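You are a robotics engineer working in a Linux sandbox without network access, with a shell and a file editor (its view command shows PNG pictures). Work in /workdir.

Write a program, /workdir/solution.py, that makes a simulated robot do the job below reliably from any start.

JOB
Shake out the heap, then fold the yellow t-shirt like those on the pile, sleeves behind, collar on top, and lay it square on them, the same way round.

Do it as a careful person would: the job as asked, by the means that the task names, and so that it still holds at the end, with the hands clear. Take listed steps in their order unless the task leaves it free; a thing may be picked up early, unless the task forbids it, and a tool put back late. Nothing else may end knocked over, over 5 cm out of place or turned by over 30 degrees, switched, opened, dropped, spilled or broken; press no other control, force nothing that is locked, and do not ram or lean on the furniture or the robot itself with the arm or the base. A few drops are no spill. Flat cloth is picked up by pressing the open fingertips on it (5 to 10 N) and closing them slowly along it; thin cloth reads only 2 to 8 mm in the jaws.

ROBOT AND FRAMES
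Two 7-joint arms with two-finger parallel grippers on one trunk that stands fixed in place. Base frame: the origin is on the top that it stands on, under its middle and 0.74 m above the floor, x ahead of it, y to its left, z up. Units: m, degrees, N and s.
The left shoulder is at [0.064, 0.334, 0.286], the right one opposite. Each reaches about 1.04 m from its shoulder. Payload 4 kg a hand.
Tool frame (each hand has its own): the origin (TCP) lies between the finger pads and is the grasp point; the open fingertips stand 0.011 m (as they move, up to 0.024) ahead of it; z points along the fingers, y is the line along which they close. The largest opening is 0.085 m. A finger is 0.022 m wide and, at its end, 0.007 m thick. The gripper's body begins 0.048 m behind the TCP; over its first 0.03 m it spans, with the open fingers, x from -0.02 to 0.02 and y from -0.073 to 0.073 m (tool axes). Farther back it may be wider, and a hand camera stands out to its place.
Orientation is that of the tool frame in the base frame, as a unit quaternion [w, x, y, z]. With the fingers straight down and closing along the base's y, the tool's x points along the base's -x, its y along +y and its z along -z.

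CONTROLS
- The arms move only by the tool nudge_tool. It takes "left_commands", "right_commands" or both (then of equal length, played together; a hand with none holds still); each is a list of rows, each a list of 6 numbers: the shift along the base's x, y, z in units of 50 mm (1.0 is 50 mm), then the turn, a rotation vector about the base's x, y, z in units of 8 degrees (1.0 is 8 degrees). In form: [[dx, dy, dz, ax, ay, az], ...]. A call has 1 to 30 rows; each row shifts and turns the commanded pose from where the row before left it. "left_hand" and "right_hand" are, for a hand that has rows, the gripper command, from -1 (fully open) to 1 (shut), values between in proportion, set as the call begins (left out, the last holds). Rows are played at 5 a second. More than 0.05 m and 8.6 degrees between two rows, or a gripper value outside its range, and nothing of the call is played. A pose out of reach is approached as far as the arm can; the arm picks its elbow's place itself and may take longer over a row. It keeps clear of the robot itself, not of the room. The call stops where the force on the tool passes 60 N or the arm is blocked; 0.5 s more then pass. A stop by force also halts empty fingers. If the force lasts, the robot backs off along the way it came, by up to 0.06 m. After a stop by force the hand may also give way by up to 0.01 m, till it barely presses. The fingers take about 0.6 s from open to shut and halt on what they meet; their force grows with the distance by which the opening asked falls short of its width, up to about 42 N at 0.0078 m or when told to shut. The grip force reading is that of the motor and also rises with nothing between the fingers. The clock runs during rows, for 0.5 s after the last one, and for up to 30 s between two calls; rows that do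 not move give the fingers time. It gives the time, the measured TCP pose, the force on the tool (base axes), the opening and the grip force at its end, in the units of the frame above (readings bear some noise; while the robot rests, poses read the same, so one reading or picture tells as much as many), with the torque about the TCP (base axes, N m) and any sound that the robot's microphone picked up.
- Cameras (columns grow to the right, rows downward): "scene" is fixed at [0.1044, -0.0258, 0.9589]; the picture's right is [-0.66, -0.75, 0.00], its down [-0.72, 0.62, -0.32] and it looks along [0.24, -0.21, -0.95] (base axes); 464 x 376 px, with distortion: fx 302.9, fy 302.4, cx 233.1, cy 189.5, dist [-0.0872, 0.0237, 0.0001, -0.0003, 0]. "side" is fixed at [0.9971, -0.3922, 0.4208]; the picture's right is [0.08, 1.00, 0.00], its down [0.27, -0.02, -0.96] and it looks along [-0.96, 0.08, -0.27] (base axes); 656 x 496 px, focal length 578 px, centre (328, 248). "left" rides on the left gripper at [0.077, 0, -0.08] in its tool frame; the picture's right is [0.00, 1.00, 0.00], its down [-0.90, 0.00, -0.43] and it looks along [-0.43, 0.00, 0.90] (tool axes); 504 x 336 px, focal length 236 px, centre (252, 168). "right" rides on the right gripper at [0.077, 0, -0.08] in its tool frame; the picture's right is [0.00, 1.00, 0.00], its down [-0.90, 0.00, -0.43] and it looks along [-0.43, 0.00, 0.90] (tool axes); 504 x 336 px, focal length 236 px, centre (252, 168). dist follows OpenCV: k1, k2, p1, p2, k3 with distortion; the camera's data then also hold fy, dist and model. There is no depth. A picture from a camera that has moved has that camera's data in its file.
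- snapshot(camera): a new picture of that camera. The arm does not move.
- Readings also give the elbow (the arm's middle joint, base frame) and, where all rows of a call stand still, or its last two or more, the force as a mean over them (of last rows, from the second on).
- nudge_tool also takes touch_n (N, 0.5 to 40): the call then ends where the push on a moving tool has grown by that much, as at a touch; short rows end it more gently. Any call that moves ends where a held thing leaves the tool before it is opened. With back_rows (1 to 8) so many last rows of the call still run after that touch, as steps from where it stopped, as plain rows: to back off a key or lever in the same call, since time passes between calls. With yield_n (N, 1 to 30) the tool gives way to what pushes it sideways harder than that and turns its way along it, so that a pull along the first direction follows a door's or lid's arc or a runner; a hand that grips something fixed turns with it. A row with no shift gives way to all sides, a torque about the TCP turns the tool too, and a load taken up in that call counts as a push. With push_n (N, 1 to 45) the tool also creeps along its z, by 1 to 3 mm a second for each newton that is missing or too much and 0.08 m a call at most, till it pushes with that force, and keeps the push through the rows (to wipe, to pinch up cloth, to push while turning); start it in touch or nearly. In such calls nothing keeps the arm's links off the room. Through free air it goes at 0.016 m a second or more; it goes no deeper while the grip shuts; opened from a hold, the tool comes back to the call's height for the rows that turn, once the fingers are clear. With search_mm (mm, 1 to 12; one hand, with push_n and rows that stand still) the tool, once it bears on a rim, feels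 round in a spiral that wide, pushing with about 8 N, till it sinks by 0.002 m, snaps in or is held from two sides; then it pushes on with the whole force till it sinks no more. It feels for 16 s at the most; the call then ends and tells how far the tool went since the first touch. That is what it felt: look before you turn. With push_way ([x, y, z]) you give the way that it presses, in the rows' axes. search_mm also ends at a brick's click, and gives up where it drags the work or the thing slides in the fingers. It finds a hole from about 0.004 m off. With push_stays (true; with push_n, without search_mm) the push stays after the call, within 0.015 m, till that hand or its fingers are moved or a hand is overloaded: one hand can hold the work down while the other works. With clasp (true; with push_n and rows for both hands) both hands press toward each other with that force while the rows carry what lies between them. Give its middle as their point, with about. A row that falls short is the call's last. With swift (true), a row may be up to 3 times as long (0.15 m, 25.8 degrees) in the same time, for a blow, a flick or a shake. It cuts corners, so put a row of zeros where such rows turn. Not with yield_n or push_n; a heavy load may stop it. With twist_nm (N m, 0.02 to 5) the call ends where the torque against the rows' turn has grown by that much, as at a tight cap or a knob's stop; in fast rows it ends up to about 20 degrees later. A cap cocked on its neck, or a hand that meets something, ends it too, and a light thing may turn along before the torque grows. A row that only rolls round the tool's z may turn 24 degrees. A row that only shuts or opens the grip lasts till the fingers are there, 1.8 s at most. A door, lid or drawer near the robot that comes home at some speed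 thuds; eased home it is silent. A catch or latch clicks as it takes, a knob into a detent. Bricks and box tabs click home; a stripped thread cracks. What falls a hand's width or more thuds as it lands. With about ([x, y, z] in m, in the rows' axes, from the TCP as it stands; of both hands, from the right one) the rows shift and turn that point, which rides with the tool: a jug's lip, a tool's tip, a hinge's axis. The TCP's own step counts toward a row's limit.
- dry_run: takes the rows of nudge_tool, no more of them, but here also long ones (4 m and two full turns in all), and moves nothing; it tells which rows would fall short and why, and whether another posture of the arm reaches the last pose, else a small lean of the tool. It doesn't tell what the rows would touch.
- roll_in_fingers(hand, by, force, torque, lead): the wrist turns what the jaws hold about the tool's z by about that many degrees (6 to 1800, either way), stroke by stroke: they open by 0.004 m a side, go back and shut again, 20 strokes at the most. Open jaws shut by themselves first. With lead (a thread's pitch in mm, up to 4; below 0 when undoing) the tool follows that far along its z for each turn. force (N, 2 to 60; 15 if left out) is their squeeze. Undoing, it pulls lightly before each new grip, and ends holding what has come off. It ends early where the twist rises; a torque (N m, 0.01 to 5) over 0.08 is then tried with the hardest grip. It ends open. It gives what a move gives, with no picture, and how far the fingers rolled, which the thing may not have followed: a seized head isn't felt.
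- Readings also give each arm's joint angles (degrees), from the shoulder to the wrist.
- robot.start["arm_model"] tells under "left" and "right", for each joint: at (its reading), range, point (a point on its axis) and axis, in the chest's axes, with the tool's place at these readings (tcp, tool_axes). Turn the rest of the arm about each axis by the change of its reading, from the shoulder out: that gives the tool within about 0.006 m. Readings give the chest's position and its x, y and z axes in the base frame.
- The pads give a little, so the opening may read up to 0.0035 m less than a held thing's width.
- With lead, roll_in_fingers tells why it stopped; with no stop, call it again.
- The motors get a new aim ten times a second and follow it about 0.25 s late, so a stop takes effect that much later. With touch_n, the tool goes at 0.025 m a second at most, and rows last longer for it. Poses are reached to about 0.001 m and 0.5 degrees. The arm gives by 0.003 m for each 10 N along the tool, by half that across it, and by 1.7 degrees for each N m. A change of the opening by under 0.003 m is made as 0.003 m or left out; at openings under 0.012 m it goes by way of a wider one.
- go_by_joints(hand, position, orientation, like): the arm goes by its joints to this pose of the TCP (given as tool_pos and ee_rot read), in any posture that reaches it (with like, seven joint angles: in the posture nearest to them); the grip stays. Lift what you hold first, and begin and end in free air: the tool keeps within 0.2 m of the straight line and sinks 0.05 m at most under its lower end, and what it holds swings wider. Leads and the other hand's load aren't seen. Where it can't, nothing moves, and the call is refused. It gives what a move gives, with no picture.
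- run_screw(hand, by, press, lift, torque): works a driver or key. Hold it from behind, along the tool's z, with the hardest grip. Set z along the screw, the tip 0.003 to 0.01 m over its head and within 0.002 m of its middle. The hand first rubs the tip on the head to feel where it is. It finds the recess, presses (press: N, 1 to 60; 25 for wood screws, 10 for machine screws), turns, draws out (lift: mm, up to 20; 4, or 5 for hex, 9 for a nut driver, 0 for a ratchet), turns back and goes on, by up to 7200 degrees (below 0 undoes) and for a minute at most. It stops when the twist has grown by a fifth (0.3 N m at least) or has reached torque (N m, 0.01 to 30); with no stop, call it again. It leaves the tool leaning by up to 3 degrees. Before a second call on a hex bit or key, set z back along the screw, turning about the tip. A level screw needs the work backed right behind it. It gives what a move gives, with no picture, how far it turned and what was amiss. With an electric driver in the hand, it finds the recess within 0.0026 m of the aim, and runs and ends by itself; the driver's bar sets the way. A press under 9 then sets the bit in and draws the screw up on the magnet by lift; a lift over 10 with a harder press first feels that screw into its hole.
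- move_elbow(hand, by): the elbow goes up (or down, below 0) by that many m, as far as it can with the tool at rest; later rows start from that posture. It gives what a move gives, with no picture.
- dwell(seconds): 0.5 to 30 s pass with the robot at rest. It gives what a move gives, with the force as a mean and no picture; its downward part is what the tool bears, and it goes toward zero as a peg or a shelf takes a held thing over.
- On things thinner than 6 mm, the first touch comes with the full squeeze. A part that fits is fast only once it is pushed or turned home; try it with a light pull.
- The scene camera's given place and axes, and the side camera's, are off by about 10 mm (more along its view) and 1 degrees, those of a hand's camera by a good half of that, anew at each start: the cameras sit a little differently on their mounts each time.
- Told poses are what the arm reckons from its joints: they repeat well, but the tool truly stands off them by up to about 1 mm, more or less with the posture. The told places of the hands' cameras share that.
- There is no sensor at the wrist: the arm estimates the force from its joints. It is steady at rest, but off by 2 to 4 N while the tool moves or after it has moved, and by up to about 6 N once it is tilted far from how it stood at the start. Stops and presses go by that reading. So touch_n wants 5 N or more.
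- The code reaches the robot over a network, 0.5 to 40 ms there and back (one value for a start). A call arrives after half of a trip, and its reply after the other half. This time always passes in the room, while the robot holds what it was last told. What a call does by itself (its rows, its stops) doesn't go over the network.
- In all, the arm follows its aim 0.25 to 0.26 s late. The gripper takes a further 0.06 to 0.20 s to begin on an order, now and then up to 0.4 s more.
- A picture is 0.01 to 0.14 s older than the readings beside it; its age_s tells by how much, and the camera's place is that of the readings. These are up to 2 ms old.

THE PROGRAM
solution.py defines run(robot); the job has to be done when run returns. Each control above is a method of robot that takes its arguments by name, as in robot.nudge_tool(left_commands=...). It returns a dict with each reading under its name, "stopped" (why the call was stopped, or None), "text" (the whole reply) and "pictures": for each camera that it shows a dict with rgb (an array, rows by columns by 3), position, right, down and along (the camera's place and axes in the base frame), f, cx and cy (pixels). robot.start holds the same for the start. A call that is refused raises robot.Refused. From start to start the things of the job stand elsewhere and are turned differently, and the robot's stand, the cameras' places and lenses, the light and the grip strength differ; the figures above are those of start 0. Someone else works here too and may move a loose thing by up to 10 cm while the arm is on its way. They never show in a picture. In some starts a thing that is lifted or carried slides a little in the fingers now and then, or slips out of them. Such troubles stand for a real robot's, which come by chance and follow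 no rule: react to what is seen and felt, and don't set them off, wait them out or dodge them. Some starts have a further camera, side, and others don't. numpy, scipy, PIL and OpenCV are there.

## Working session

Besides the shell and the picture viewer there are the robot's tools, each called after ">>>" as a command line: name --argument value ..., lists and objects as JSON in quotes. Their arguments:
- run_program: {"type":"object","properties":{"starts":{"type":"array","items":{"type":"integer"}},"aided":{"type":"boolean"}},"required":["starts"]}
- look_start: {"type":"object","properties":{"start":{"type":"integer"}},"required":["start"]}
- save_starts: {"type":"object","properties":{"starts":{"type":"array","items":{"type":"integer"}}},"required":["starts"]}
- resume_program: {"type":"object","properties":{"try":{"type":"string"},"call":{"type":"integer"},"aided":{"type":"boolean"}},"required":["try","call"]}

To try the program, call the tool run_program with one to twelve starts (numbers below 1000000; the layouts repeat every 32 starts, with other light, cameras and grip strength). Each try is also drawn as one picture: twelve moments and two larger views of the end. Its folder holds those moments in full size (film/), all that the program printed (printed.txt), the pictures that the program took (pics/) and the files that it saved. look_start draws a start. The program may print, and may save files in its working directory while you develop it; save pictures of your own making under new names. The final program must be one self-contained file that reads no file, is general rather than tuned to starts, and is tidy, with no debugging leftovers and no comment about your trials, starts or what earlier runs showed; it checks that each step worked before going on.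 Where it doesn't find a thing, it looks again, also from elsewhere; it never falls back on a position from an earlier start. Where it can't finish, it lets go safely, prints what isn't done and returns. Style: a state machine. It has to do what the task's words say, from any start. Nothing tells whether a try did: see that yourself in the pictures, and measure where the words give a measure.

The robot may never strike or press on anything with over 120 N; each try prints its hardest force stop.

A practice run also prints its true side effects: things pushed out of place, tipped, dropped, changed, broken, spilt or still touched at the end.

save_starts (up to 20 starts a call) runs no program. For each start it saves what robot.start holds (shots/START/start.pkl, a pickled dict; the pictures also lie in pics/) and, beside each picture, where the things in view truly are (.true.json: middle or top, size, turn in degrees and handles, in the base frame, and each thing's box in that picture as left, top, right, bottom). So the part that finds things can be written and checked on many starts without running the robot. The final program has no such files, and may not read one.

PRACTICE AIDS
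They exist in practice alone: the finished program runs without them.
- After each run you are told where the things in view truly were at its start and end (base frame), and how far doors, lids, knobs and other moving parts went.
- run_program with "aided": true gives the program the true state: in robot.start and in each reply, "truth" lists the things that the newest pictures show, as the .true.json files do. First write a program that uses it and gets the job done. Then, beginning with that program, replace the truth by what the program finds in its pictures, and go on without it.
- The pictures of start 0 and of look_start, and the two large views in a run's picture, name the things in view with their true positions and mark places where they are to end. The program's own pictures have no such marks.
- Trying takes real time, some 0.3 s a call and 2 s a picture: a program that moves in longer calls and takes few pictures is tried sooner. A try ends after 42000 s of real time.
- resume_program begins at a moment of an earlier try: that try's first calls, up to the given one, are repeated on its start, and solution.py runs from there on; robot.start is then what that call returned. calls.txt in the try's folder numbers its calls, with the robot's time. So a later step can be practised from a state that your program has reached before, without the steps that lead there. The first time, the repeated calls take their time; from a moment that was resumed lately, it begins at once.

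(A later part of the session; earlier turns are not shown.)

```bash
cd /workdir; wc -l dev/final.py; sed -n 1,330p dev/final.py
```

```text
1327 dev/final.py
"""Shake out a heaped t-shirt, fold it, and lay it on the pile of folded shirts.

The job is a state machine (class Job):

  CALIBRATE   find how each hand's camera sits on its mount
  SURVEY      find the shirt and the pile
  PICK_UP     take the heap anywhere, lift it and shake it out
  REGRASP     hand over hand, take the lowest point, until two corners are held
  LAY_OUT     shake the shirt between the hands, draw it onto the table, read its outline
  TAKE_TIPS   take both sleeve tips; laying it out by them bares the hem
  TAKE_HEM    take both hem corners
  TURN_OVER   if it would come to lie face up: lay it crosswise and change hands
  DRAPE       lay it flat and face down, hem toward the robot
  FOLD_LEFT, FOLD_RIGHT   fold each side with its sleeve onto the back
  DRAW_IN     slide the strip so that its shoulders lie on the table
  TAKE_SHOULDERS   lift it by them until it hangs free
  LAND        lay its lower half on the pile
  FOLD_HALF   fold the upper half back over that, collar on top
  INSPECT     compare it with the pile
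  RECOVER     after a setback, begin again from what is still held

Lengths are in m and angles in degrees. A pose is [x, y, z, yaw, lean x, lean y]: the place of
the fingertips, the heading of the hand's camera side (the jaws close at right angles to it),
and how far the fingers point away from straight down, toward x and toward y.
"""
from collections import Counter
from contextlib import suppress
from enum import Enum, auto
from itertools import combinations

import cv2
import numpy as np
from scipy import ndimage
from scipy.optimize import least_squares
from scipy.spatial.transform import Rotation

# The robot and its table.
HANDS = ("left", "right")
SIGN = {"left": 1, "right": -1}
OTHER = {"left": "right", "right": "left"}
SHOULDER = {"left": np.array([0.06, 0.33, 0.286]), "right": np.array([0.06, -0.33, 0.286])}
TIP_AHEAD = 0.024       # shut fingertips ahead of the TCP
WRIST_BEHIND = 0.334    # wrist behind the fingertips
WRIST_LEAST_X = 0.11    # with the wrist farther back, the elbow can swing into what stands behind the table
BASE_CLEARANCE = 0.082  # from a fingertip to the axis of an arm's base
OPEN = 0.085
EMPTY = 0.0008          # shut jaws that read less than this hold nothing
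FREE_ROWS = 212         # rows of a hand's picture that its own fingers leave free
TABLE_FRONT = 0.55
TABLE_RIGHT = -0.38
HANG_X = 0.44           # the shirt is hung up here, on the middle line, over the table
TIME_LIMIT = 1500.0
ROUND_TIME = 280.0      # from picking the shirt up to laying it on the pile

# The shirt, lying flat: u across it, v from the hem toward the collar.
HEM, ARMPIT, CUFF = (0.175, 0.0), (0.173, 0.285), (0.214, 0.283)
TIP, SHOULDER_SEAM, NECK = (0.253, 0.385), (0.15, 0.443), (0.056, 0.478)
PRINT_AREA = 0.004      # of the blue dots on its chest
SHOULDER_U = 0.082      # the folded shirt is carried by its shoulders, this far from its middle
SHOULDER_SLOPE = {"left": 18, "right": 24}
ALL_LAYERS = 0.0025     # jaws that hold the body and a flap of it read at least this
HANGING = 0.435         # how far it then hangs down
PLUMB_SLANT = -0.002    # it hangs plumb with its left shoulder this much above the middle between the two
CLOTH_STIFFNESS = 230   # N/m, between two hands

# The pile.
PILE_TOP = 0.041
CARRY_HEIGHT = PILE_TOP + HANGING + 0.034
HEM_ON_PILE = -0.08     # with its hem at this v of the pile, the shirt's fold comes to the far edge


class Setback(Exception):
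    """A step did not work, but the job can be taken up again."""


class GiveUp(Exception):
    """The job cannot be finished."""


# ---------------------------------------------------------------- geometry

def unit(heading):
    return np.array([np.cos(np.radians(heading)), np.sin(np.radians(heading))])


def heading_of(vector):
    return np.degrees(np.arctan2(vector[1], vector[0]))


def nearest_angle(angle, near, period=360):
    return near + (angle - near + period / 2) % period - period / 2


def pose(x, y, z, yaw=0.0, lean_x=0.0, lean_y=0.0):
    return np.array([x, y, z, yaw, lean_x, lean_y], float)


def raised(place, by):
    return place + pose(0, 0, by)


def at_height(place, z):
    return raised(place, z - place[2])


def orientation(place):
    lean = Rotation.from_rotvec([place[5], -place[4], 0], degrees=True)
    return lean * Rotation.from_euler("xz", [180, place[3]], degrees=True)


def finger_axis(place):
    return orientation(place).apply([0, 0, 1])


def wrist_of(place):
    return place[:3] - WRIST_BEHIND * finger_axis(place)


def level(hand, x, y, z, lean=88):
    """A pose with the fingers about level, pointing at the other hand's side, camera on top."""
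    return pose(x, y, z, -90 * SIGN[hand], 0, -lean * SIGN[hand])


def beyond_reach(hand, place):
    """By how much the wrist would be too near to its shoulder, too far from it, or too far back."""
    wrist = wrist_of(place)
    distance = np.linalg.norm(wrist - SHOULDER[hand])
    return max(0.255 - distance, distance - 0.7, WRIST_LEAST_X - wrist[0], 0)


def leaned_into_reach(hand, place, heading):
    """The pose, leaned along a heading as little as brings it within reach, or as near as may be."""
    leaned = [place + pose(0, 0, 0, 0, *(lean * unit(heading))) for lean in sorted(range(-27, 28, 3), key=abs)]
    return min(leaned, key=lambda place: beyond_reach(hand, place))


def pinch_pose(hand, point, closing):
    """A reachable pose at a point of the table whose jaws close about along a heading."""
    toward = heading_of(point - SHOULDER[hand][:2])
    for off in (0, 20, -20, 40, -40, 60, -60, 90):
        yaw = nearest_angle(closing + off + 90, toward, 180)
        place = leaned_into_reach(hand, pose(*point, 0, yaw), yaw)
        if not beyond_reach(hand, place):
            return place
    raise Setback("the cloth lies out of reach")


class Frame:
    """Axes on the table: v along a heading, u to the left of it."""

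    def __init__(self, origin, heading):
        self.origin, self.heading = np.array(origin, float), heading
        self.axes = np.array([unit(heading + 90), unit(heading)])

    def xy(self, uv):
        return self.origin + np.asarray(uv) @ self.axes

    def uv(self, xy):
        return (np.asarray(xy)[..., :2] - self.origin) @ self.axes.T

    def shifted(self, u, v, turn=0.0):
        return Frame(self.xy((u, v)), self.heading + turn)

    def pose(self, u, v, z, yaw=0.0, lean_u=0.0, lean_v=0.0):
        return pose(*self.xy((u, v)), z, self.heading + yaw, *(np.array([lean_u, lean_v]) @ self.axes))


# ---------------------------------------------------------------- seeing

def colour_ratios(picture):
    """Logarithms of red over green and of blue over green, and the green itself."""
    rgb = cv2.GaussianBlur(picture["rgb"].astype(np.float32), (0, 0), 0.6) + 6
    return np.log(rgb[..., 0] / rgb[..., 1]), np.log(rgb[..., 2] / rgb[..., 1]), rgb[..., 1]


def yellow(picture):
    red, blue, green = colour_ratios(picture)
    plain = -blue - 1.5 * np.abs(red - 0.15) > 0.5
    glaring = (green > 225) & (-blue > 0.15) & (-blue > 3.5 * red) & (red > -0.05)
    return plain | glaring


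def washed_out(picture):
    """Pixels clear of the fingers that are so bright that only a tinge of yellow is left."""
    red, blue, green = colour_ratios(picture)
    return (green > 230) & (blue < -0.04) & (np.abs(red - 0.01) < 0.06) & (np.indices(red.shape)[0] < FREE_ROWS)


def project(picture, points):
    """Columns and rows at which points show in a picture."""
    rays = points - picture["position"]
    scale = picture["f"] / np.maximum(rays @ picture["along"], 1e-3)
    return picture["cx"] + scale * (rays @ picture["right"]), picture["cy"] + scale * (rays @ picture["down"])


def rays_of(picture, columns, rows):
    """The rays through some pixels, each of length 1 along the camera's view."""
    return picture["along"] + (np.multiply.outer(columns - picture["cx"], picture["right"])
                               + np.multiply.outer(rows - picture["cy"], picture["down"])) / picture["f"]


def remounted(picture, error):
    """The picture with its camera shifted (m) and turned (radians) in the camera's own axes."""
    names = "right", "down", "along"
    axes = np.array([picture[name] for name in names])
    turned = Rotation.from_rotvec(error[3:]).as_matrix().T @ axes
    return {**picture, **dict(zip(names, turned)), "position": picture["position"] + error[:3] @ axes}


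def features(picture):
    """Pixels and descriptions of the distinct spots in a hand's picture, its own fingers left out."""
    grey = cv2.cvtColor(picture["rgb"], cv2.COLOR_RGB2GRAY)
    free = np.zeros_like(grey)
    free[:FREE_ROWS - 8] = free[:300, 185:320] = 1
    finder = cv2.SIFT_create(contrastThreshold=0.006, edgeThreshold=8, enable_precise_upscale=True)
    spots, descriptions = finder.detectAndCompute(grey, free)
    return np.array([spot.pt for spot in spots]), descriptions


def crossing(a, b, pixels_a, pixels_b):
    """By how much the rays through matching pixels of two pictures miss each other, and at what height."""
    rays_a, rays_b = rays_of(a, *pixels_a.T), rays_of(b, *pixels_b.T)
    normals, baseline = np.cross(rays_a, rays_b), b["position"] - a["position"]
    sizes = np.linalg.norm(normals, axis=1) + 1e-9
    depths = np.sum(np.cross(baseline, rays_b) * normals, axis=1) / sizes ** 2
    return normals @ baseline / sizes, a["position"][2] + depths * rays_a[:, 2]


def mounting_error(pictures):
    """The shift and turn of a hand's camera with which its pictures of the table agree best, or None."""
    spots, pairs = [features(picture) for picture in pictures], []
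    for a, b in combinations([index for index, (pixels, _) in enumerate(spots) if len(pixels) > 1], 2):
        found = np.array([(best.queryIdx, best.trainIdx)
                          for best, second in cv2.BFMatcher().knnMatch(spots[a][1], spots[b][1], k=2)
                          if best.distance < 0.8 * second.distance], int).reshape(-1, 2)
        pixels_a, pixels_b = spots[a][0][found[:, 0]], spots[b][0][found[:, 1]]
        miss, height = crossing(pictures[a], pictures[b], pixels_a, pixels_b)
        likely = (np.abs(miss) < 0.025) & (np.abs(height) < 0.12)
        pairs.append((a, b, pixels_a[likely], pixels_b[likely]))

    def misfits(error):
        """The error in parts of a usual one, then the misses in mm."""
        views = [remounted(picture, error) for picture in pictures]
        return np.concatenate([error / np.repeat([0.005, 0.009], 3)]
                              + [1000 * crossing(views[a], views[b], *pixels)[0] for a, b, *pixels in pairs])

    error = np.zeros(6)
    for loss in ("soft_l1", "cauchy"):
        error = least_squares(misfits, error, loss=loss, x_scale=0.005).x
    return error if np.sum(np.abs(misfits(error)) < 1.5) > 60 else None


def largest_part(mask):
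    labels, count = ndimage.label(mask)
    if count == 0:
        return mask
    return labels == 1 + np.argmax(np.bincount(labels.ravel())[1:])


class TopView:
    """A picture laid onto a level plane, as a grid over the table."""

    CELL = 0.002
    CORNER = np.array([-0.1, -0.55])
    SHAPE = (400, 650)

    def __init__(self, picture, height):
        cells = np.moveaxis(np.indices(self.SHAPE), 0, -1) * self.CELL + self.CORNER
        columns, rows = project(picture, np.dstack([cells, np.full(self.SHAPE, height)]))
        self.maps = columns.astype(np.float32), rows.astype(np.float32)

    def sample(self, image):
        return cv2.remap(image.astype(np.float32), *self.maps, cv2.INTER_LINEAR)

    def blob(self, mask):
        """The largest patch of a picture's mask, on the grid and without holes."""
        patch = largest_part(ndimage.binary_opening(self.sample(mask) > 0.5, iterations=2))
        return ndimage.binary_fill_holes(patch)

    def points(self, cells):
        return np.argwhere(cells) * self.CELL + self.CORNER


class Shirt:
    """The yellow cloth as one picture shows it from above."""

    def __init__(self, picture, height=0.008):
        view = TopView(picture, height)
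        cells = view.blob(yellow(picture))
        cells = ndimage.binary_dilation(cells, iterations=20, mask=cells | (view.sample(washed_out(picture)) > 0.5))
        self.cells = ndimage.binary_fill_holes(cells)
        self.points = view.points(self.cells)
        self.area = len(self.points) * TopView.CELL ** 2
        red, blue, _ = colour_ratios(picture)
        self.bluish = view.points((view.sample(blue - red) > 0.2) & self.cells)

    def shows_print(self, pile=None, part=0.25):
        """Whether a part of the print on the chest shows; blue that a pile may show through a gap is left out."""
        points = self.bluish[pile.gap(self.bluish) > 0.024] if pile else self.bluish
        return len(points) * TopView.CELL ** 2 > part * PRINT_AREA

    def corner(self, near, outward, radius=0.06):
        """The point near a place that lies farthest along a heading, or None."""
        points = self.points[np.linalg.norm(self.points - near, axis=1) < radius]
        if len(points) < 30:
            return None
        reach = points @ unit(outward)
        tip = points[reach > reach.max() - 0.004].mean(axis=0)
        return tip + (reach.max() - tip @ unit(outward)) * unit(outward)

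    def bare_hem(self):
        """The frame at the middle of the hem, if that lies free and straight at the far side; else None."""
        frame = Frame(self.points.mean(axis=0), 0)
        for _ in range(2):
            left, right = (self.corner(frame.origin, frame.heading + turn, np.inf) for turn in (45, -45))
            frame = Frame((left + right) / 2, heading_of(left - right) - 90)
        uv = frame.uv(self.points)
        behind = (np.abs(uv - (0, -0.06)) < (0.13, 0.045)).all(axis=1).sum() * TopView.CELL ** 2 / (0.26 * 0.09)
        straight = uv[:, 1].max() < 0.035 and behind > 0.95 and abs(frame.heading) < 31
        return frame if straight and abs(np.linalg.norm(left - right) - 2 * HEM[0]) < 0.03 else None

    def fit(self, outline, frame):
        """Lay an outline on the cloth's edge, starting from a frame: the misfit and its frame."""
        gap = ndimage.distance_transform_edt(self.cells == ndimage.binary_erosion(self.cells))
        gap = np.minimum(gap * TopView.CELL, 0.04)
        dots = np.concatenate([np.linspace(a, b, int(np.linalg.norm(b - a) / 0.015) + 1, endpoint=False)
                               for a, b in zip(outline, outline[1:])])
        dots = dots[dots[:, 1] > 0.11]
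        shifts = np.mgrid[-0.06:0.061:0.005, -0.11:0.031:0.005].reshape(2, -1).T
        best = np.inf, frame
```

```bash
cd /workdir; sed -n 330,800p dev/final.py
```

```text
        best = np.inf, frame
        for turn in range(-18, 19, 2):
            turned = frame.shifted(0, 0, turn)
            places = turned.xy(shifts[:, None] + dots)
            cells = np.clip(np.rint((places - TopView.CORNER) / TopView.CELL), 0, np.array(TopView.SHAPE) - 1)
            misfit = gap[tuple(cells.astype(int).T)].T
            misfit = np.where(places[..., 0] > TABLE_FRONT + 0.03, np.minimum(misfit, 0.015), misfit).mean(axis=1)
            if misfit.min() < best[0]:
                best = misfit.min(), turned.shifted(*shifts[misfit.argmin()])
        return best

    def span(self, frame, v):
        """The least and the greatest u of the cloth at a v of a frame."""
        uv = frame.uv(self.points)
        across = uv[np.abs(uv[:, 1] - v) < 0.003, 0]
        if len(across) == 0:
            raise Setback("the shirt is shorter than it should be")
        return np.array([across.min(), across.max()])

    def body_frame(self, heading):
        """The frame of cloth that lies along a heading, from the middle of its near end along its sides."""
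        frame = Frame(self.points.mean(axis=0), heading)
        for _ in range(2):
            frame = frame.shifted(0, np.percentile(frame.uv(self.points)[:, 1], 0.5))
            stations = np.arange(0.04, 0.205, 0.01)
            slope, offset = np.polyfit(stations, [self.span(frame, v).mean() for v in stations], 1)
            frame = frame.shifted(offset, 0, np.degrees(np.arctan(slope)))
        return frame


def rectangle(points, heading):
    """The frame at the middle of the rectangle round some points, and its width and length."""
    angle = cv2.minAreaRect((points * 1000).astype(np.float32))[2]
    frame = Frame(points.mean(axis=0), nearest_angle(angle, heading, 90))
    low, high = np.percentile(frame.uv(points), [0.2, 99.8], axis=0)
    return frame.shifted(*(low + high) / 2), high - low


def end_of(points, frame, u, sign=1):
    """The v at which the cloth ends, along a frame or against it, over a finger's width at a u."""
    uv = frame.uv(points)
    along = uv[np.abs(uv[:, 0] - u) < 0.011, 1]
    if len(along) == 0:
        raise Setback("the shirt is narrower than it should be")
    return sign * np.max(sign * along)


def shoulder_line(points, frame):
    """The frame midway between the shoulders of a strip that lies along a frame, and how far the left one leads."""
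    uv = frame.uv(points)
    uv = uv[np.abs(uv[:, 0]) < 0.15]
    if np.sum(uv[:, 1] > ARMPIT[1]) < 4000:
        raise Setback("the shoulders are not where they should be")
    chest = uv[np.abs(uv[:, 1] - np.percentile(uv[:, 1], 99.5) + 0.06) < 0.015, 0]
    middle = np.percentile(chest, [0.5, 99.5]).mean()
    left, right = (end_of(points, frame, middle + sign * SHOULDER_U) for sign in (1, -1))
    return frame.shifted(middle, (left + right) / 2), (left - right) / 2


def seams(picture, frame):
    """How much dark lines show on the pile, where its collar would be if that lay along a frame."""
    view = TopView(picture, PILE_TOP)
    shade = np.log(view.sample(picture["rgb"].mean(axis=2)) + 8)
    lines = np.maximum(cv2.GaussianBlur(shade, (0, 0), 4) - cv2.GaussianBlur(shade, (0, 0), 1), 0)
    collar = (np.abs(frame.uv(view.points(np.ones(view.SHAPE))) - (0, 0.06)) < (0.05, 0.022)).all(axis=1)
    return np.linalg.norm(lines.ravel()[collar])


class Pile:
    """The top shirt of the pile; its frame's v points away from the robot."""

    RIM = 0.012     # its shaded rim does not show in its colour

    def __init__(self, frame, size, collar_near=True):
        self.frame, self.size, self.collar_near = frame, size, collar_near

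    def gap(self, points):
        """How far points of the table lie outside the pile; below zero on it."""
        out = np.abs(self.frame.uv(points)) - self.size / 2
        return np.linalg.norm(np.maximum(out, 0), axis=-1) + np.minimum(out.max(axis=-1), 0)

    @staticmethod
    def top(picture):
        """The points of the top shirt that a picture shows."""
        view = TopView(picture, PILE_TOP - 0.014)
        red, blue, _ = colour_ratios(picture)
        rows, columns = np.indices(red.shape)
        rays = rays_of(picture, columns, rows)
        y = picture["position"][1] + rays[..., 1] * picture["position"][2] / np.maximum(-rays[..., 2], 1e-3)
        dyed = (red < -0.25) & (blue - red > 0.3) & (y > TABLE_RIGHT + 0.1)
        cells = view.blob(dyed)
        if cells.any():
            cells = view.blob(dyed & (np.abs(blue - np.median(view.sample(blue)[cells])) < 0.4))
        return view.points(cells)

    @classmethod
    def find(cls, picture):
        points = cls.top(picture)
        if len(points) * TopView.CELL ** 2 < 0.03:
            return None
        frame, size = rectangle(points, 0)
        if size.min() < 0.17 or size.max() > 0.3:
            return None
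        near, *others = (seams(picture, frame.shifted(0, 0, turn)) for turn in (180, 0, 90, -90))
        return cls(frame, size + cls.RIM, near > 0.5 * max(others))

    def moved(self, picture):
        """The pile at its new place, if a picture that shows at least its far end has it elsewhere; else None."""
        points = self.top(picture)
        if len(points) * TopView.CELL ** 2 < 0.008 or self.gap(points).max() < 0.015 and \
                self.frame.uv(points)[:, 1].max() > self.size[1] / 2 - 0.025:
            return None
        frame, size = rectangle(points, self.frame.heading)
        if abs(size[0] - self.size[0]) > 0.035:
            return None
        return Pile(frame.shifted(0, (size[1] + self.RIM - self.size[1]) / 2), self.size, self.collar_near)


def hanging_mask(picture):
    """The yellow cloth that hangs into a hand's picture from above."""
    labels, _ = ndimage.label(ndimage.binary_opening(yellow(picture)[:FREE_ROWS]))
    return ndimage.binary_fill_holes(np.isin(labels, labels[1][labels[1] > 0]))


def lowest_pixel(picture):
    """Column and row of the lowest end of the hanging cloth, or None."""
    rows, columns = np.nonzero(hanging_mask(picture))
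    if len(rows) < 150:
        return None
    return np.array([columns[rows >= rows.max() - 8].mean(), rows.max()])


def shading(picture, mask):
    """Light and shade on the cloth, against a plain ground."""
    shade = cv2.GaussianBlur(np.log(picture["rgb"][:FREE_ROWS, :, :2].mean(axis=2, dtype=np.float32) + 8), (0, 0), 0.7)
    return np.where(mask, shade - np.median(shade[mask]), np.float32(0.5))


def likeness(a, b):
    """How well two pictures agree round each pixel."""
    def mean(image):
        return cv2.blur(image, (9, 9))

    spread = (mean(a * a) - mean(a) ** 2) * (mean(b * b) - mean(b) ** 2)
    return (mean(a * b) - mean(a) * mean(b)) / np.sqrt(np.abs(spread) + 1e-8) - 2 * np.minimum(np.abs(a - b), 0.3)


def hanging_surface(pictures):
    """Points on the lower end of hanging cloth: each pixel of the first picture, at the depth
    at which the other pictures agree best with it."""
    masks = [hanging_mask(picture) for picture in pictures]
    shades = [shading(picture, mask) for picture, mask in zip(pictures, masks)]
    rows, columns = np.nonzero(masks[0])
    window = np.s_[max(rows.max() - 60, 0):rows.max() + 6, max(columns.min() - 5, 0):columns.max() + 6]
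    rows, columns = (index[window] for index in np.indices(masks[0].shape))
    cloth, eye, rays = masks[0][window], pictures[0]["position"], rays_of(pictures[0], columns, rows)
    depths, scores = 1 / np.linspace(1 / 0.1, 1 / 0.4, 100), []
    for depth in depths:
        score = 0
        for picture, shade in zip(pictures[1:], shades[1:]):
            maps = [coordinate.astype(np.float32) for coordinate in project(picture, eye + depth * rays)]
            score += likeness(shades[0][window], cv2.remap(shade, *maps, cv2.INTER_LINEAR, None, cv2.BORDER_REPLICATE))
        scores.append(cv2.GaussianBlur(score * cloth, (0, 0), 6))
    return (eye + depths[np.argmax(scores, axis=0), None] * rays)[cloth]


def lowest_tail(cloth):
    """The middle of the lowest few centimetres of hanging cloth, at the height of its end."""
    bottom = np.partition(cloth[:, 2], 10)[10]
    end = cloth[cloth[:, 2] <= bottom + 0.005]
    end = end[np.argmin(np.linalg.norm(end - np.median(end, axis=0), axis=1))]
    tail = cloth[(cloth[:, 2] < bottom + 0.03) & (np.linalg.norm(cloth[:, :2] - end[:2], axis=1) < 0.035)]
    return np.r_[np.median(tail[:, :2], axis=0), bottom]


def diagonal_outline(hand):
    """The outline of a shirt that was drawn along by a hem corner and, in one hand, the far sleeve
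    tip, in the frame of the hands; the free tip is its fourth point."""
    points = np.vstack([HEM, ARMPIT, CUFF, TIP, SHOULDER_SEAM, NECK, np.array([NECK, SHOULDER_SEAM, TIP]) * [-1, 1]])
    held = Frame((points[0] + points[-1]) / 2, heading_of(points[0] - points[-1]) + 90)
    return held.uv(points) * [SIGN[hand], 1]


# ---------------------------------------------------------------- moving

class Arms:
    """Both arms, moved by poses of the fingertips."""

    def __init__(self, robot):
        self.robot, self.readings = robot, robot.start
        self.mounts = dict.fromkeys(HANDS, np.zeros(6))

    @property
    def time(self):
        return self.readings["time"]

    def pose(self, hand):
        w, x, y, z = self.readings[hand + "_ee_rot"]
        turn = Rotation.from_quat([x, y, z, w])
        axis = turn.apply([0, 0, 1])
        lean = np.degrees(np.arccos(np.clip(-axis[2], -1, 1))) * unit(heading_of(axis))
        place = pose(*(self.readings[hand + "_tool_pos"] + TIP_AHEAD * axis), 0, *lean)
        yaw = heading_of((Rotation.from_rotvec([lean[1], -lean[0], 0], degrees=True).inv() * turn).apply([1, 0, 0]))
        # Of the yaws a full turn apart, the one that the wrist's last joint stands at.
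        toward = heading_of(place[:2] - SHOULDER[hand][:2])
        place[3] = nearest_angle(yaw, toward - SIGN[hand] * self.readings[hand + "_joint angles"][6])
        return place

    def opening(self, hand):
        return self.readings[hand + "_opening"]

    def holds(self, hand):
        return EMPTY < self.opening(hand) < 0.02

    def expect_hold(self, *hands):
        for hand in hands:
            if not self.holds(hand):
                raise Setback(f"the {hand} hand holds no cloth")

    def tension(self):
        """How hard the cloth draws the hands toward each other."""
        return (self.readings["right_ft_force"][1] - self.readings["left_ft_force"][1]) / 2

    def look(self, hand):
        return remounted(self.robot.snapshot(camera=hand)["pictures"][hand], self.mounts[hand])

    def _call(self, control, **arguments):
        try:
            self.readings = control(**arguments)
        except self.robot.Refused as refusal:
            raise Setback(f"a move was refused ({refusal})") from None
        if self.readings["stopped"] and "touch_n" not in arguments:
            raise Setback(f"a move was stopped ({self.readings['stopped']})")

    def _play(self, rows, widths, **options):
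        for hand, width in widths.items():
            options[hand + "_hand"] = float(np.clip(1 - 2 * width / OPEN, -1, 1))
        for first in range(0, max(map(len, rows.values())), 30):
            commands = {hand + "_commands": np.asarray(part[first:first + 30], float).tolist()
                        for hand, part in rows.items()}
            self._call(self.robot.nudge_tool, **commands, **options)

    def move(self, paths, widths=None, step=0.09, turn=20):
        """Lead each hand through its poses, in step, by at most so much a row, and see that it arrives."""
        widths = widths or {}
        tracks = self._follow({**{hand: [self.pose(hand)] for hand in widths}, **paths}, widths, step, turn)
        misses = self._misses(tracks)
        if misses[-1] > 0.012:
            # Long rows fall short where the joints must turn fast: go the rest of the way in short ones.
            reached = min(np.argmin(misses), len(misses) - 2)
            self._follow({hand: track[reached + 1:] for hand, track in tracks.items()}, {}, 0.025, 6)
            if self._misses(tracks)[-1] > 0.03:
                raise Setback("a hand did not get where it was sent")

    def _misses(self, tracks):
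        """How far the hands stand from each stage of their tracks; 10 degrees count as 0.02 m."""
        weights = np.repeat([1, 0.002], 3)
        return np.max([np.linalg.norm((track - self.pose(hand)) * weights, axis=1)
                       for hand, track in tracks.items()], axis=0)

    def _follow(self, paths, widths, step, turn, **options):
        tracks = {hand: [self.pose(hand)] for hand in paths}
        for leg in range(max(map(len, paths.values()))):
            ways = {hand: path[min(leg, len(path) - 1)] - tracks[hand][-1] for hand, path in paths.items()}
            count = max(max(np.linalg.norm(way[:3]) / step, np.linalg.norm(way[3:]) / turn) for way in ways.values())
            for hand, way in ways.items():
                tracks[hand] += list(tracks[hand][-1] + np.linspace(0, way, max(int(np.ceil(count)), 1) + 1)[1:])
        if step > 0.045 or turn > 8:
            options["swift"] = True
        self._play({hand: list(map(self._row, track, track[1:])) for hand, track in tracks.items()}, widths, **options)
        return tracks

    def touch(self, hand, place):
        """Go toward a pose until the hand meets something."""
        self._follow({hand: [place]}, {}, 0.01, 8, touch_n=6)

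    @staticmethod
    def _row(start, end):
        shift = end[:3] - start[:3] - TIP_AHEAD * (finger_axis(end) - finger_axis(start))
        turn = (orientation(end) * orientation(start).inv()).as_rotvec(degrees=True)
        return np.r_[shift / 0.05, turn / 8]

    def grip(self, hands, width, **options):
        self._play({hand: np.zeros((1, 6)) for hand in hands}, dict.fromkeys(hands, width), **options)

    def wait(self, seconds):
        self._call(self.robot.dwell, seconds=seconds)

    def shake(self, hands, height, times=2):
        down, up = [0, 0, -height / 0.05, 0, 0, 0], [0, 0, height / 0.05, 0, 0, 0]
        self._play({hand: [down, up] * times for hand in hands}, {}, swift=True)
        self.expect_hold(*hands)

    def raise_elbows(self, hands, limit=35):
        """Bring up an elbow that has swung far round the line from shoulder to wrist."""
        for hand in hands:
            line = wrist_of(self.pose(hand)) - SHOULDER[hand]
            out = np.cross(line, self.readings[hand + "_elbow"] - SHOULDER[hand])
            upright = np.cross(line, [0, 0, 1])
            if out @ upright < np.cos(np.radians(limit)) * np.linalg.norm(out) * np.linalg.norm(upright):
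                self._call(self.robot.move_elbow, hand=hand, by=0.3)

    def unwind(self, hands):
        """Undo the twist that an upright upper arm gathers between its first and third joints."""
        self.raise_elbows(hands)
        for hand in hands:
            angles = list(self.readings[hand + "_joint angles"])
            if abs(angles[2]) > 30 and abs(angles[1]) < 25:
                angles[:3] = nearest_angle(angles[0] - angles[2], 0), 0, 0
                with suppress(self.robot.Refused):
                    self.readings = self.robot.go_by_joints(hand=hand, position=self.readings[hand + "_tool_pos"],
                                                            orientation=self.readings[hand + "_ee_rot"], like=angles)

    def hover(self, places, width, via=None, height=0.07):
        """Bring the opened hands above their places."""
        via = via or {}
        self.move({hand: via.get(hand, []) + [raised(place, height)] for hand, place in places.items()},
                  dict.fromkeys(places, width))
        self.raise_elbows(places)

    def pinch(self, places, slack=None):
        """Press the fingertips on flat cloth and close them along it, shifting by the slack."""
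        self.move({hand: [raised(place, 0.003 + 0.011 * np.sin(np.radians(np.linalg.norm(place[4:]))))]
                   for hand, place in places.items()}, step=0.035, turn=8)
        rows = {hand: np.zeros((3, 6)) for hand in places}
        for hand, shift in (slack or {}).items():
            rows[hand][2, :2] = shift / 0.05
        self._play(rows, {}, push_n=7)
        self.grip(places, 0, push_n=7)

    def let_go(self, paths, width=0.024):
        """Open a little and follow paths that stroke the pinched cloth flat."""
        self.grip(paths, width)
        self.move(paths, step=0.06)


# ---------------------------------------------------------------- the job

class State(Enum):
    CALIBRATE = auto()
    SURVEY = auto()
    PICK_UP = auto()
    REGRASP = auto()
    LAY_OUT = auto()
    TAKE_TIPS = auto()
    TAKE_HEM = auto()
    TURN_OVER = auto()
    DRAPE = auto()
    FOLD_LEFT = auto()
    FOLD_RIGHT = auto()
    DRAW_IN = auto()
    TAKE_SHOULDERS = auto()
    LAND = auto()
    FOLD_HALF = auto()
    INSPECT = auto()
    RECOVER = auto()
    DONE = auto()


class Job:
    """Each state is the method of its name, which returns the next state."""

    TABLE_VIEW = pose(0.38, -0.13, 0.445, 0, 5)
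    STRIP_VIEW = pose(0.38, -0.13, 0.37, 0, 7)
    PILE_VIEW = pose(0.32, 0.27, 0.336, 0, 11)
    # Frames to fold in, at the middle of the hem; its right corner is as near to the arm's base as may be.
    WORKPLACES = [Frame((0.105, -0.271), heading).shifted(HEM[0], 0) for heading in (0, -2, -4)]

    def __init__(self, robot):
        self.arms = Arms(robot)
        self.state = State.CALIBRATE
        self.pile = None        # the pile, as last seen
        self.shirt = None       # the shirt, as last seen
        self.heaped = True      # the shirt still lies as it was found
        self.holder = None      # the hand by which the shirt hangs
        self.grabs = 0          # lowest points taken since it was picked up
        self.drop = None        # how far it is expected to hang down from that hand
        self.visits = Counter()  # how often each state was entered since it was picked up
        self.span = None        # distance of the hands at which it is just taut
        self.targets = {}       # corners to take next: hand -> (point, outward heading)
        self.slant = 0.0        # how far the left shoulder is held ahead of the middle between the two
        self.landing = None     # the v of the pile at which the hands stand as the hem touches it
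        self.face_up = False    # draped by its hem as it is, it would lie face up

    def run(self):
        try:
            while self.state is not State.DONE:
                if self.arms.time > TIME_LIMIT:
                    raise GiveUp("the time is up")
                self.step()
            print("The shirt lies folded on the pile.")
        except GiveUp as reason:
            self.put_down()
            print(f"Not done: the shirt is not neatly folded on the pile; {reason} ({self.state.name}).")

    def step(self):
        self.visits[self.state] += 1
        try:
            self.state = getattr(self, self.state.name.lower())()
        except (Setback, ValueError, IndexError) as setback:  # the last two: a picture that makes no sense
            print(f"{self.state.name}: {setback}.")
            self.state = State.RECOVER

    # ---- looking

    def clear_of_table(self, hand):
        """A hand's pose, taken up from the table and away from the arms' bases and the other hand."""
        x, y, z, *turn = self.arms.pose(hand)
        too_near = max(0.24 - np.linalg.norm(self.arms.pose(OTHER[hand])[:3] - (x, y, z)), 0)
        return pose(max(x, 0.17), y + SIGN[hand] * too_near / 2, max(z, 0.18), *turn)

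    def pile_view(self):
        if self.pile is None:
            return self.PILE_VIEW
        x, y = self.pile.frame.origin
        return pose(max(x - 0.02, 0.3), y, *self.PILE_VIEW[2:])

    def step_back(self, view=TABLE_VIEW):
        """Open hands: the right one looks down on the table, the left one on the pile."""
        self.arms.move({"left": [self.clear_of_table("left"), self.pile_view()],
                        "right": [self.clear_of_table("right"), view]}, dict.fromkeys(HANDS, OPEN))
        self.arms.unwind(HANDS)

    def see_shirt(self, height=0.008):
        """Look for the shirt with the right hand, from other places too if need be."""
        start = self.arms.pose("right")
        for shift in (None, (0.1, 0, 0.05), (0, -0.15, 0.05), (0.05, 0.12, 0.1)):
            if shift:
                self.arms.move({"right": [start + pose(*shift)]})
            self.shirt = Shirt(self.arms.look("right"), height)
            if self.shirt.area > 0.01:
                return self.shirt
        raise GiveUp("it is nowhere to be seen on the table")

    def see_pile(self):
        """Look for the pile with the left hand, from other places too if need be."""
        start = self.arms.pose("left")
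        for shift in (None, (0, 0, 0.12), (0.05, 0.15, 0.1), (0.1, -0.08, 0.1)):
            if shift:
                self.arms.move({"left": [start + pose(*shift)]})
            pile = Pile.find(self.arms.look("left"))
            if pile:
                self.pile = pile
                return pile
        raise GiveUp("the pile is nowhere to be seen")

    def workplace(self):
        """The frame in which to fold: the straightest one whose left sleeve is clear of the pile."""
        sleeve = np.linspace(CUFF, TIP, 10) + (0.01, 0)
        clear = [frame for frame in self.WORKPLACES if self.pile.gap(frame.xy(sleeve)).min() > 0.004]
        return (clear + self.WORKPLACES[-1:])[0]

    def calibrate(self):
        arms, pictures = self.arms, {hand: [] for hand in HANDS}
        places = {"left": pose(0.34, 0.25, 0.3), "right": pose(0.38, -0.2, 0.3)}
        arms.move({hand: [self.clear_of_table(hand)] for hand in HANDS}, dict.fromkeys(HANDS, OPEN))
        for change in (pose(0, 0, 0, -90), pose(-0.01, 0, 0.03, 0, 25), pose(0, 0, 0, 90), pose(0, 0, 0.08, 0, 5)):
            arms.move({hand: [places[hand] + change] for hand in HANDS})
            for hand in HANDS:
                pictures[hand].append(arms.look(hand))
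        for hand in HANDS:
            error = mounting_error(pictures[hand])
            if error is None:
                print(f"The {hand} camera could not be checked; it is taken to sit as told.")
            else:
                arms.mounts[hand] = error
        return State.SURVEY

    # ---- shaking out

    def survey(self):
```

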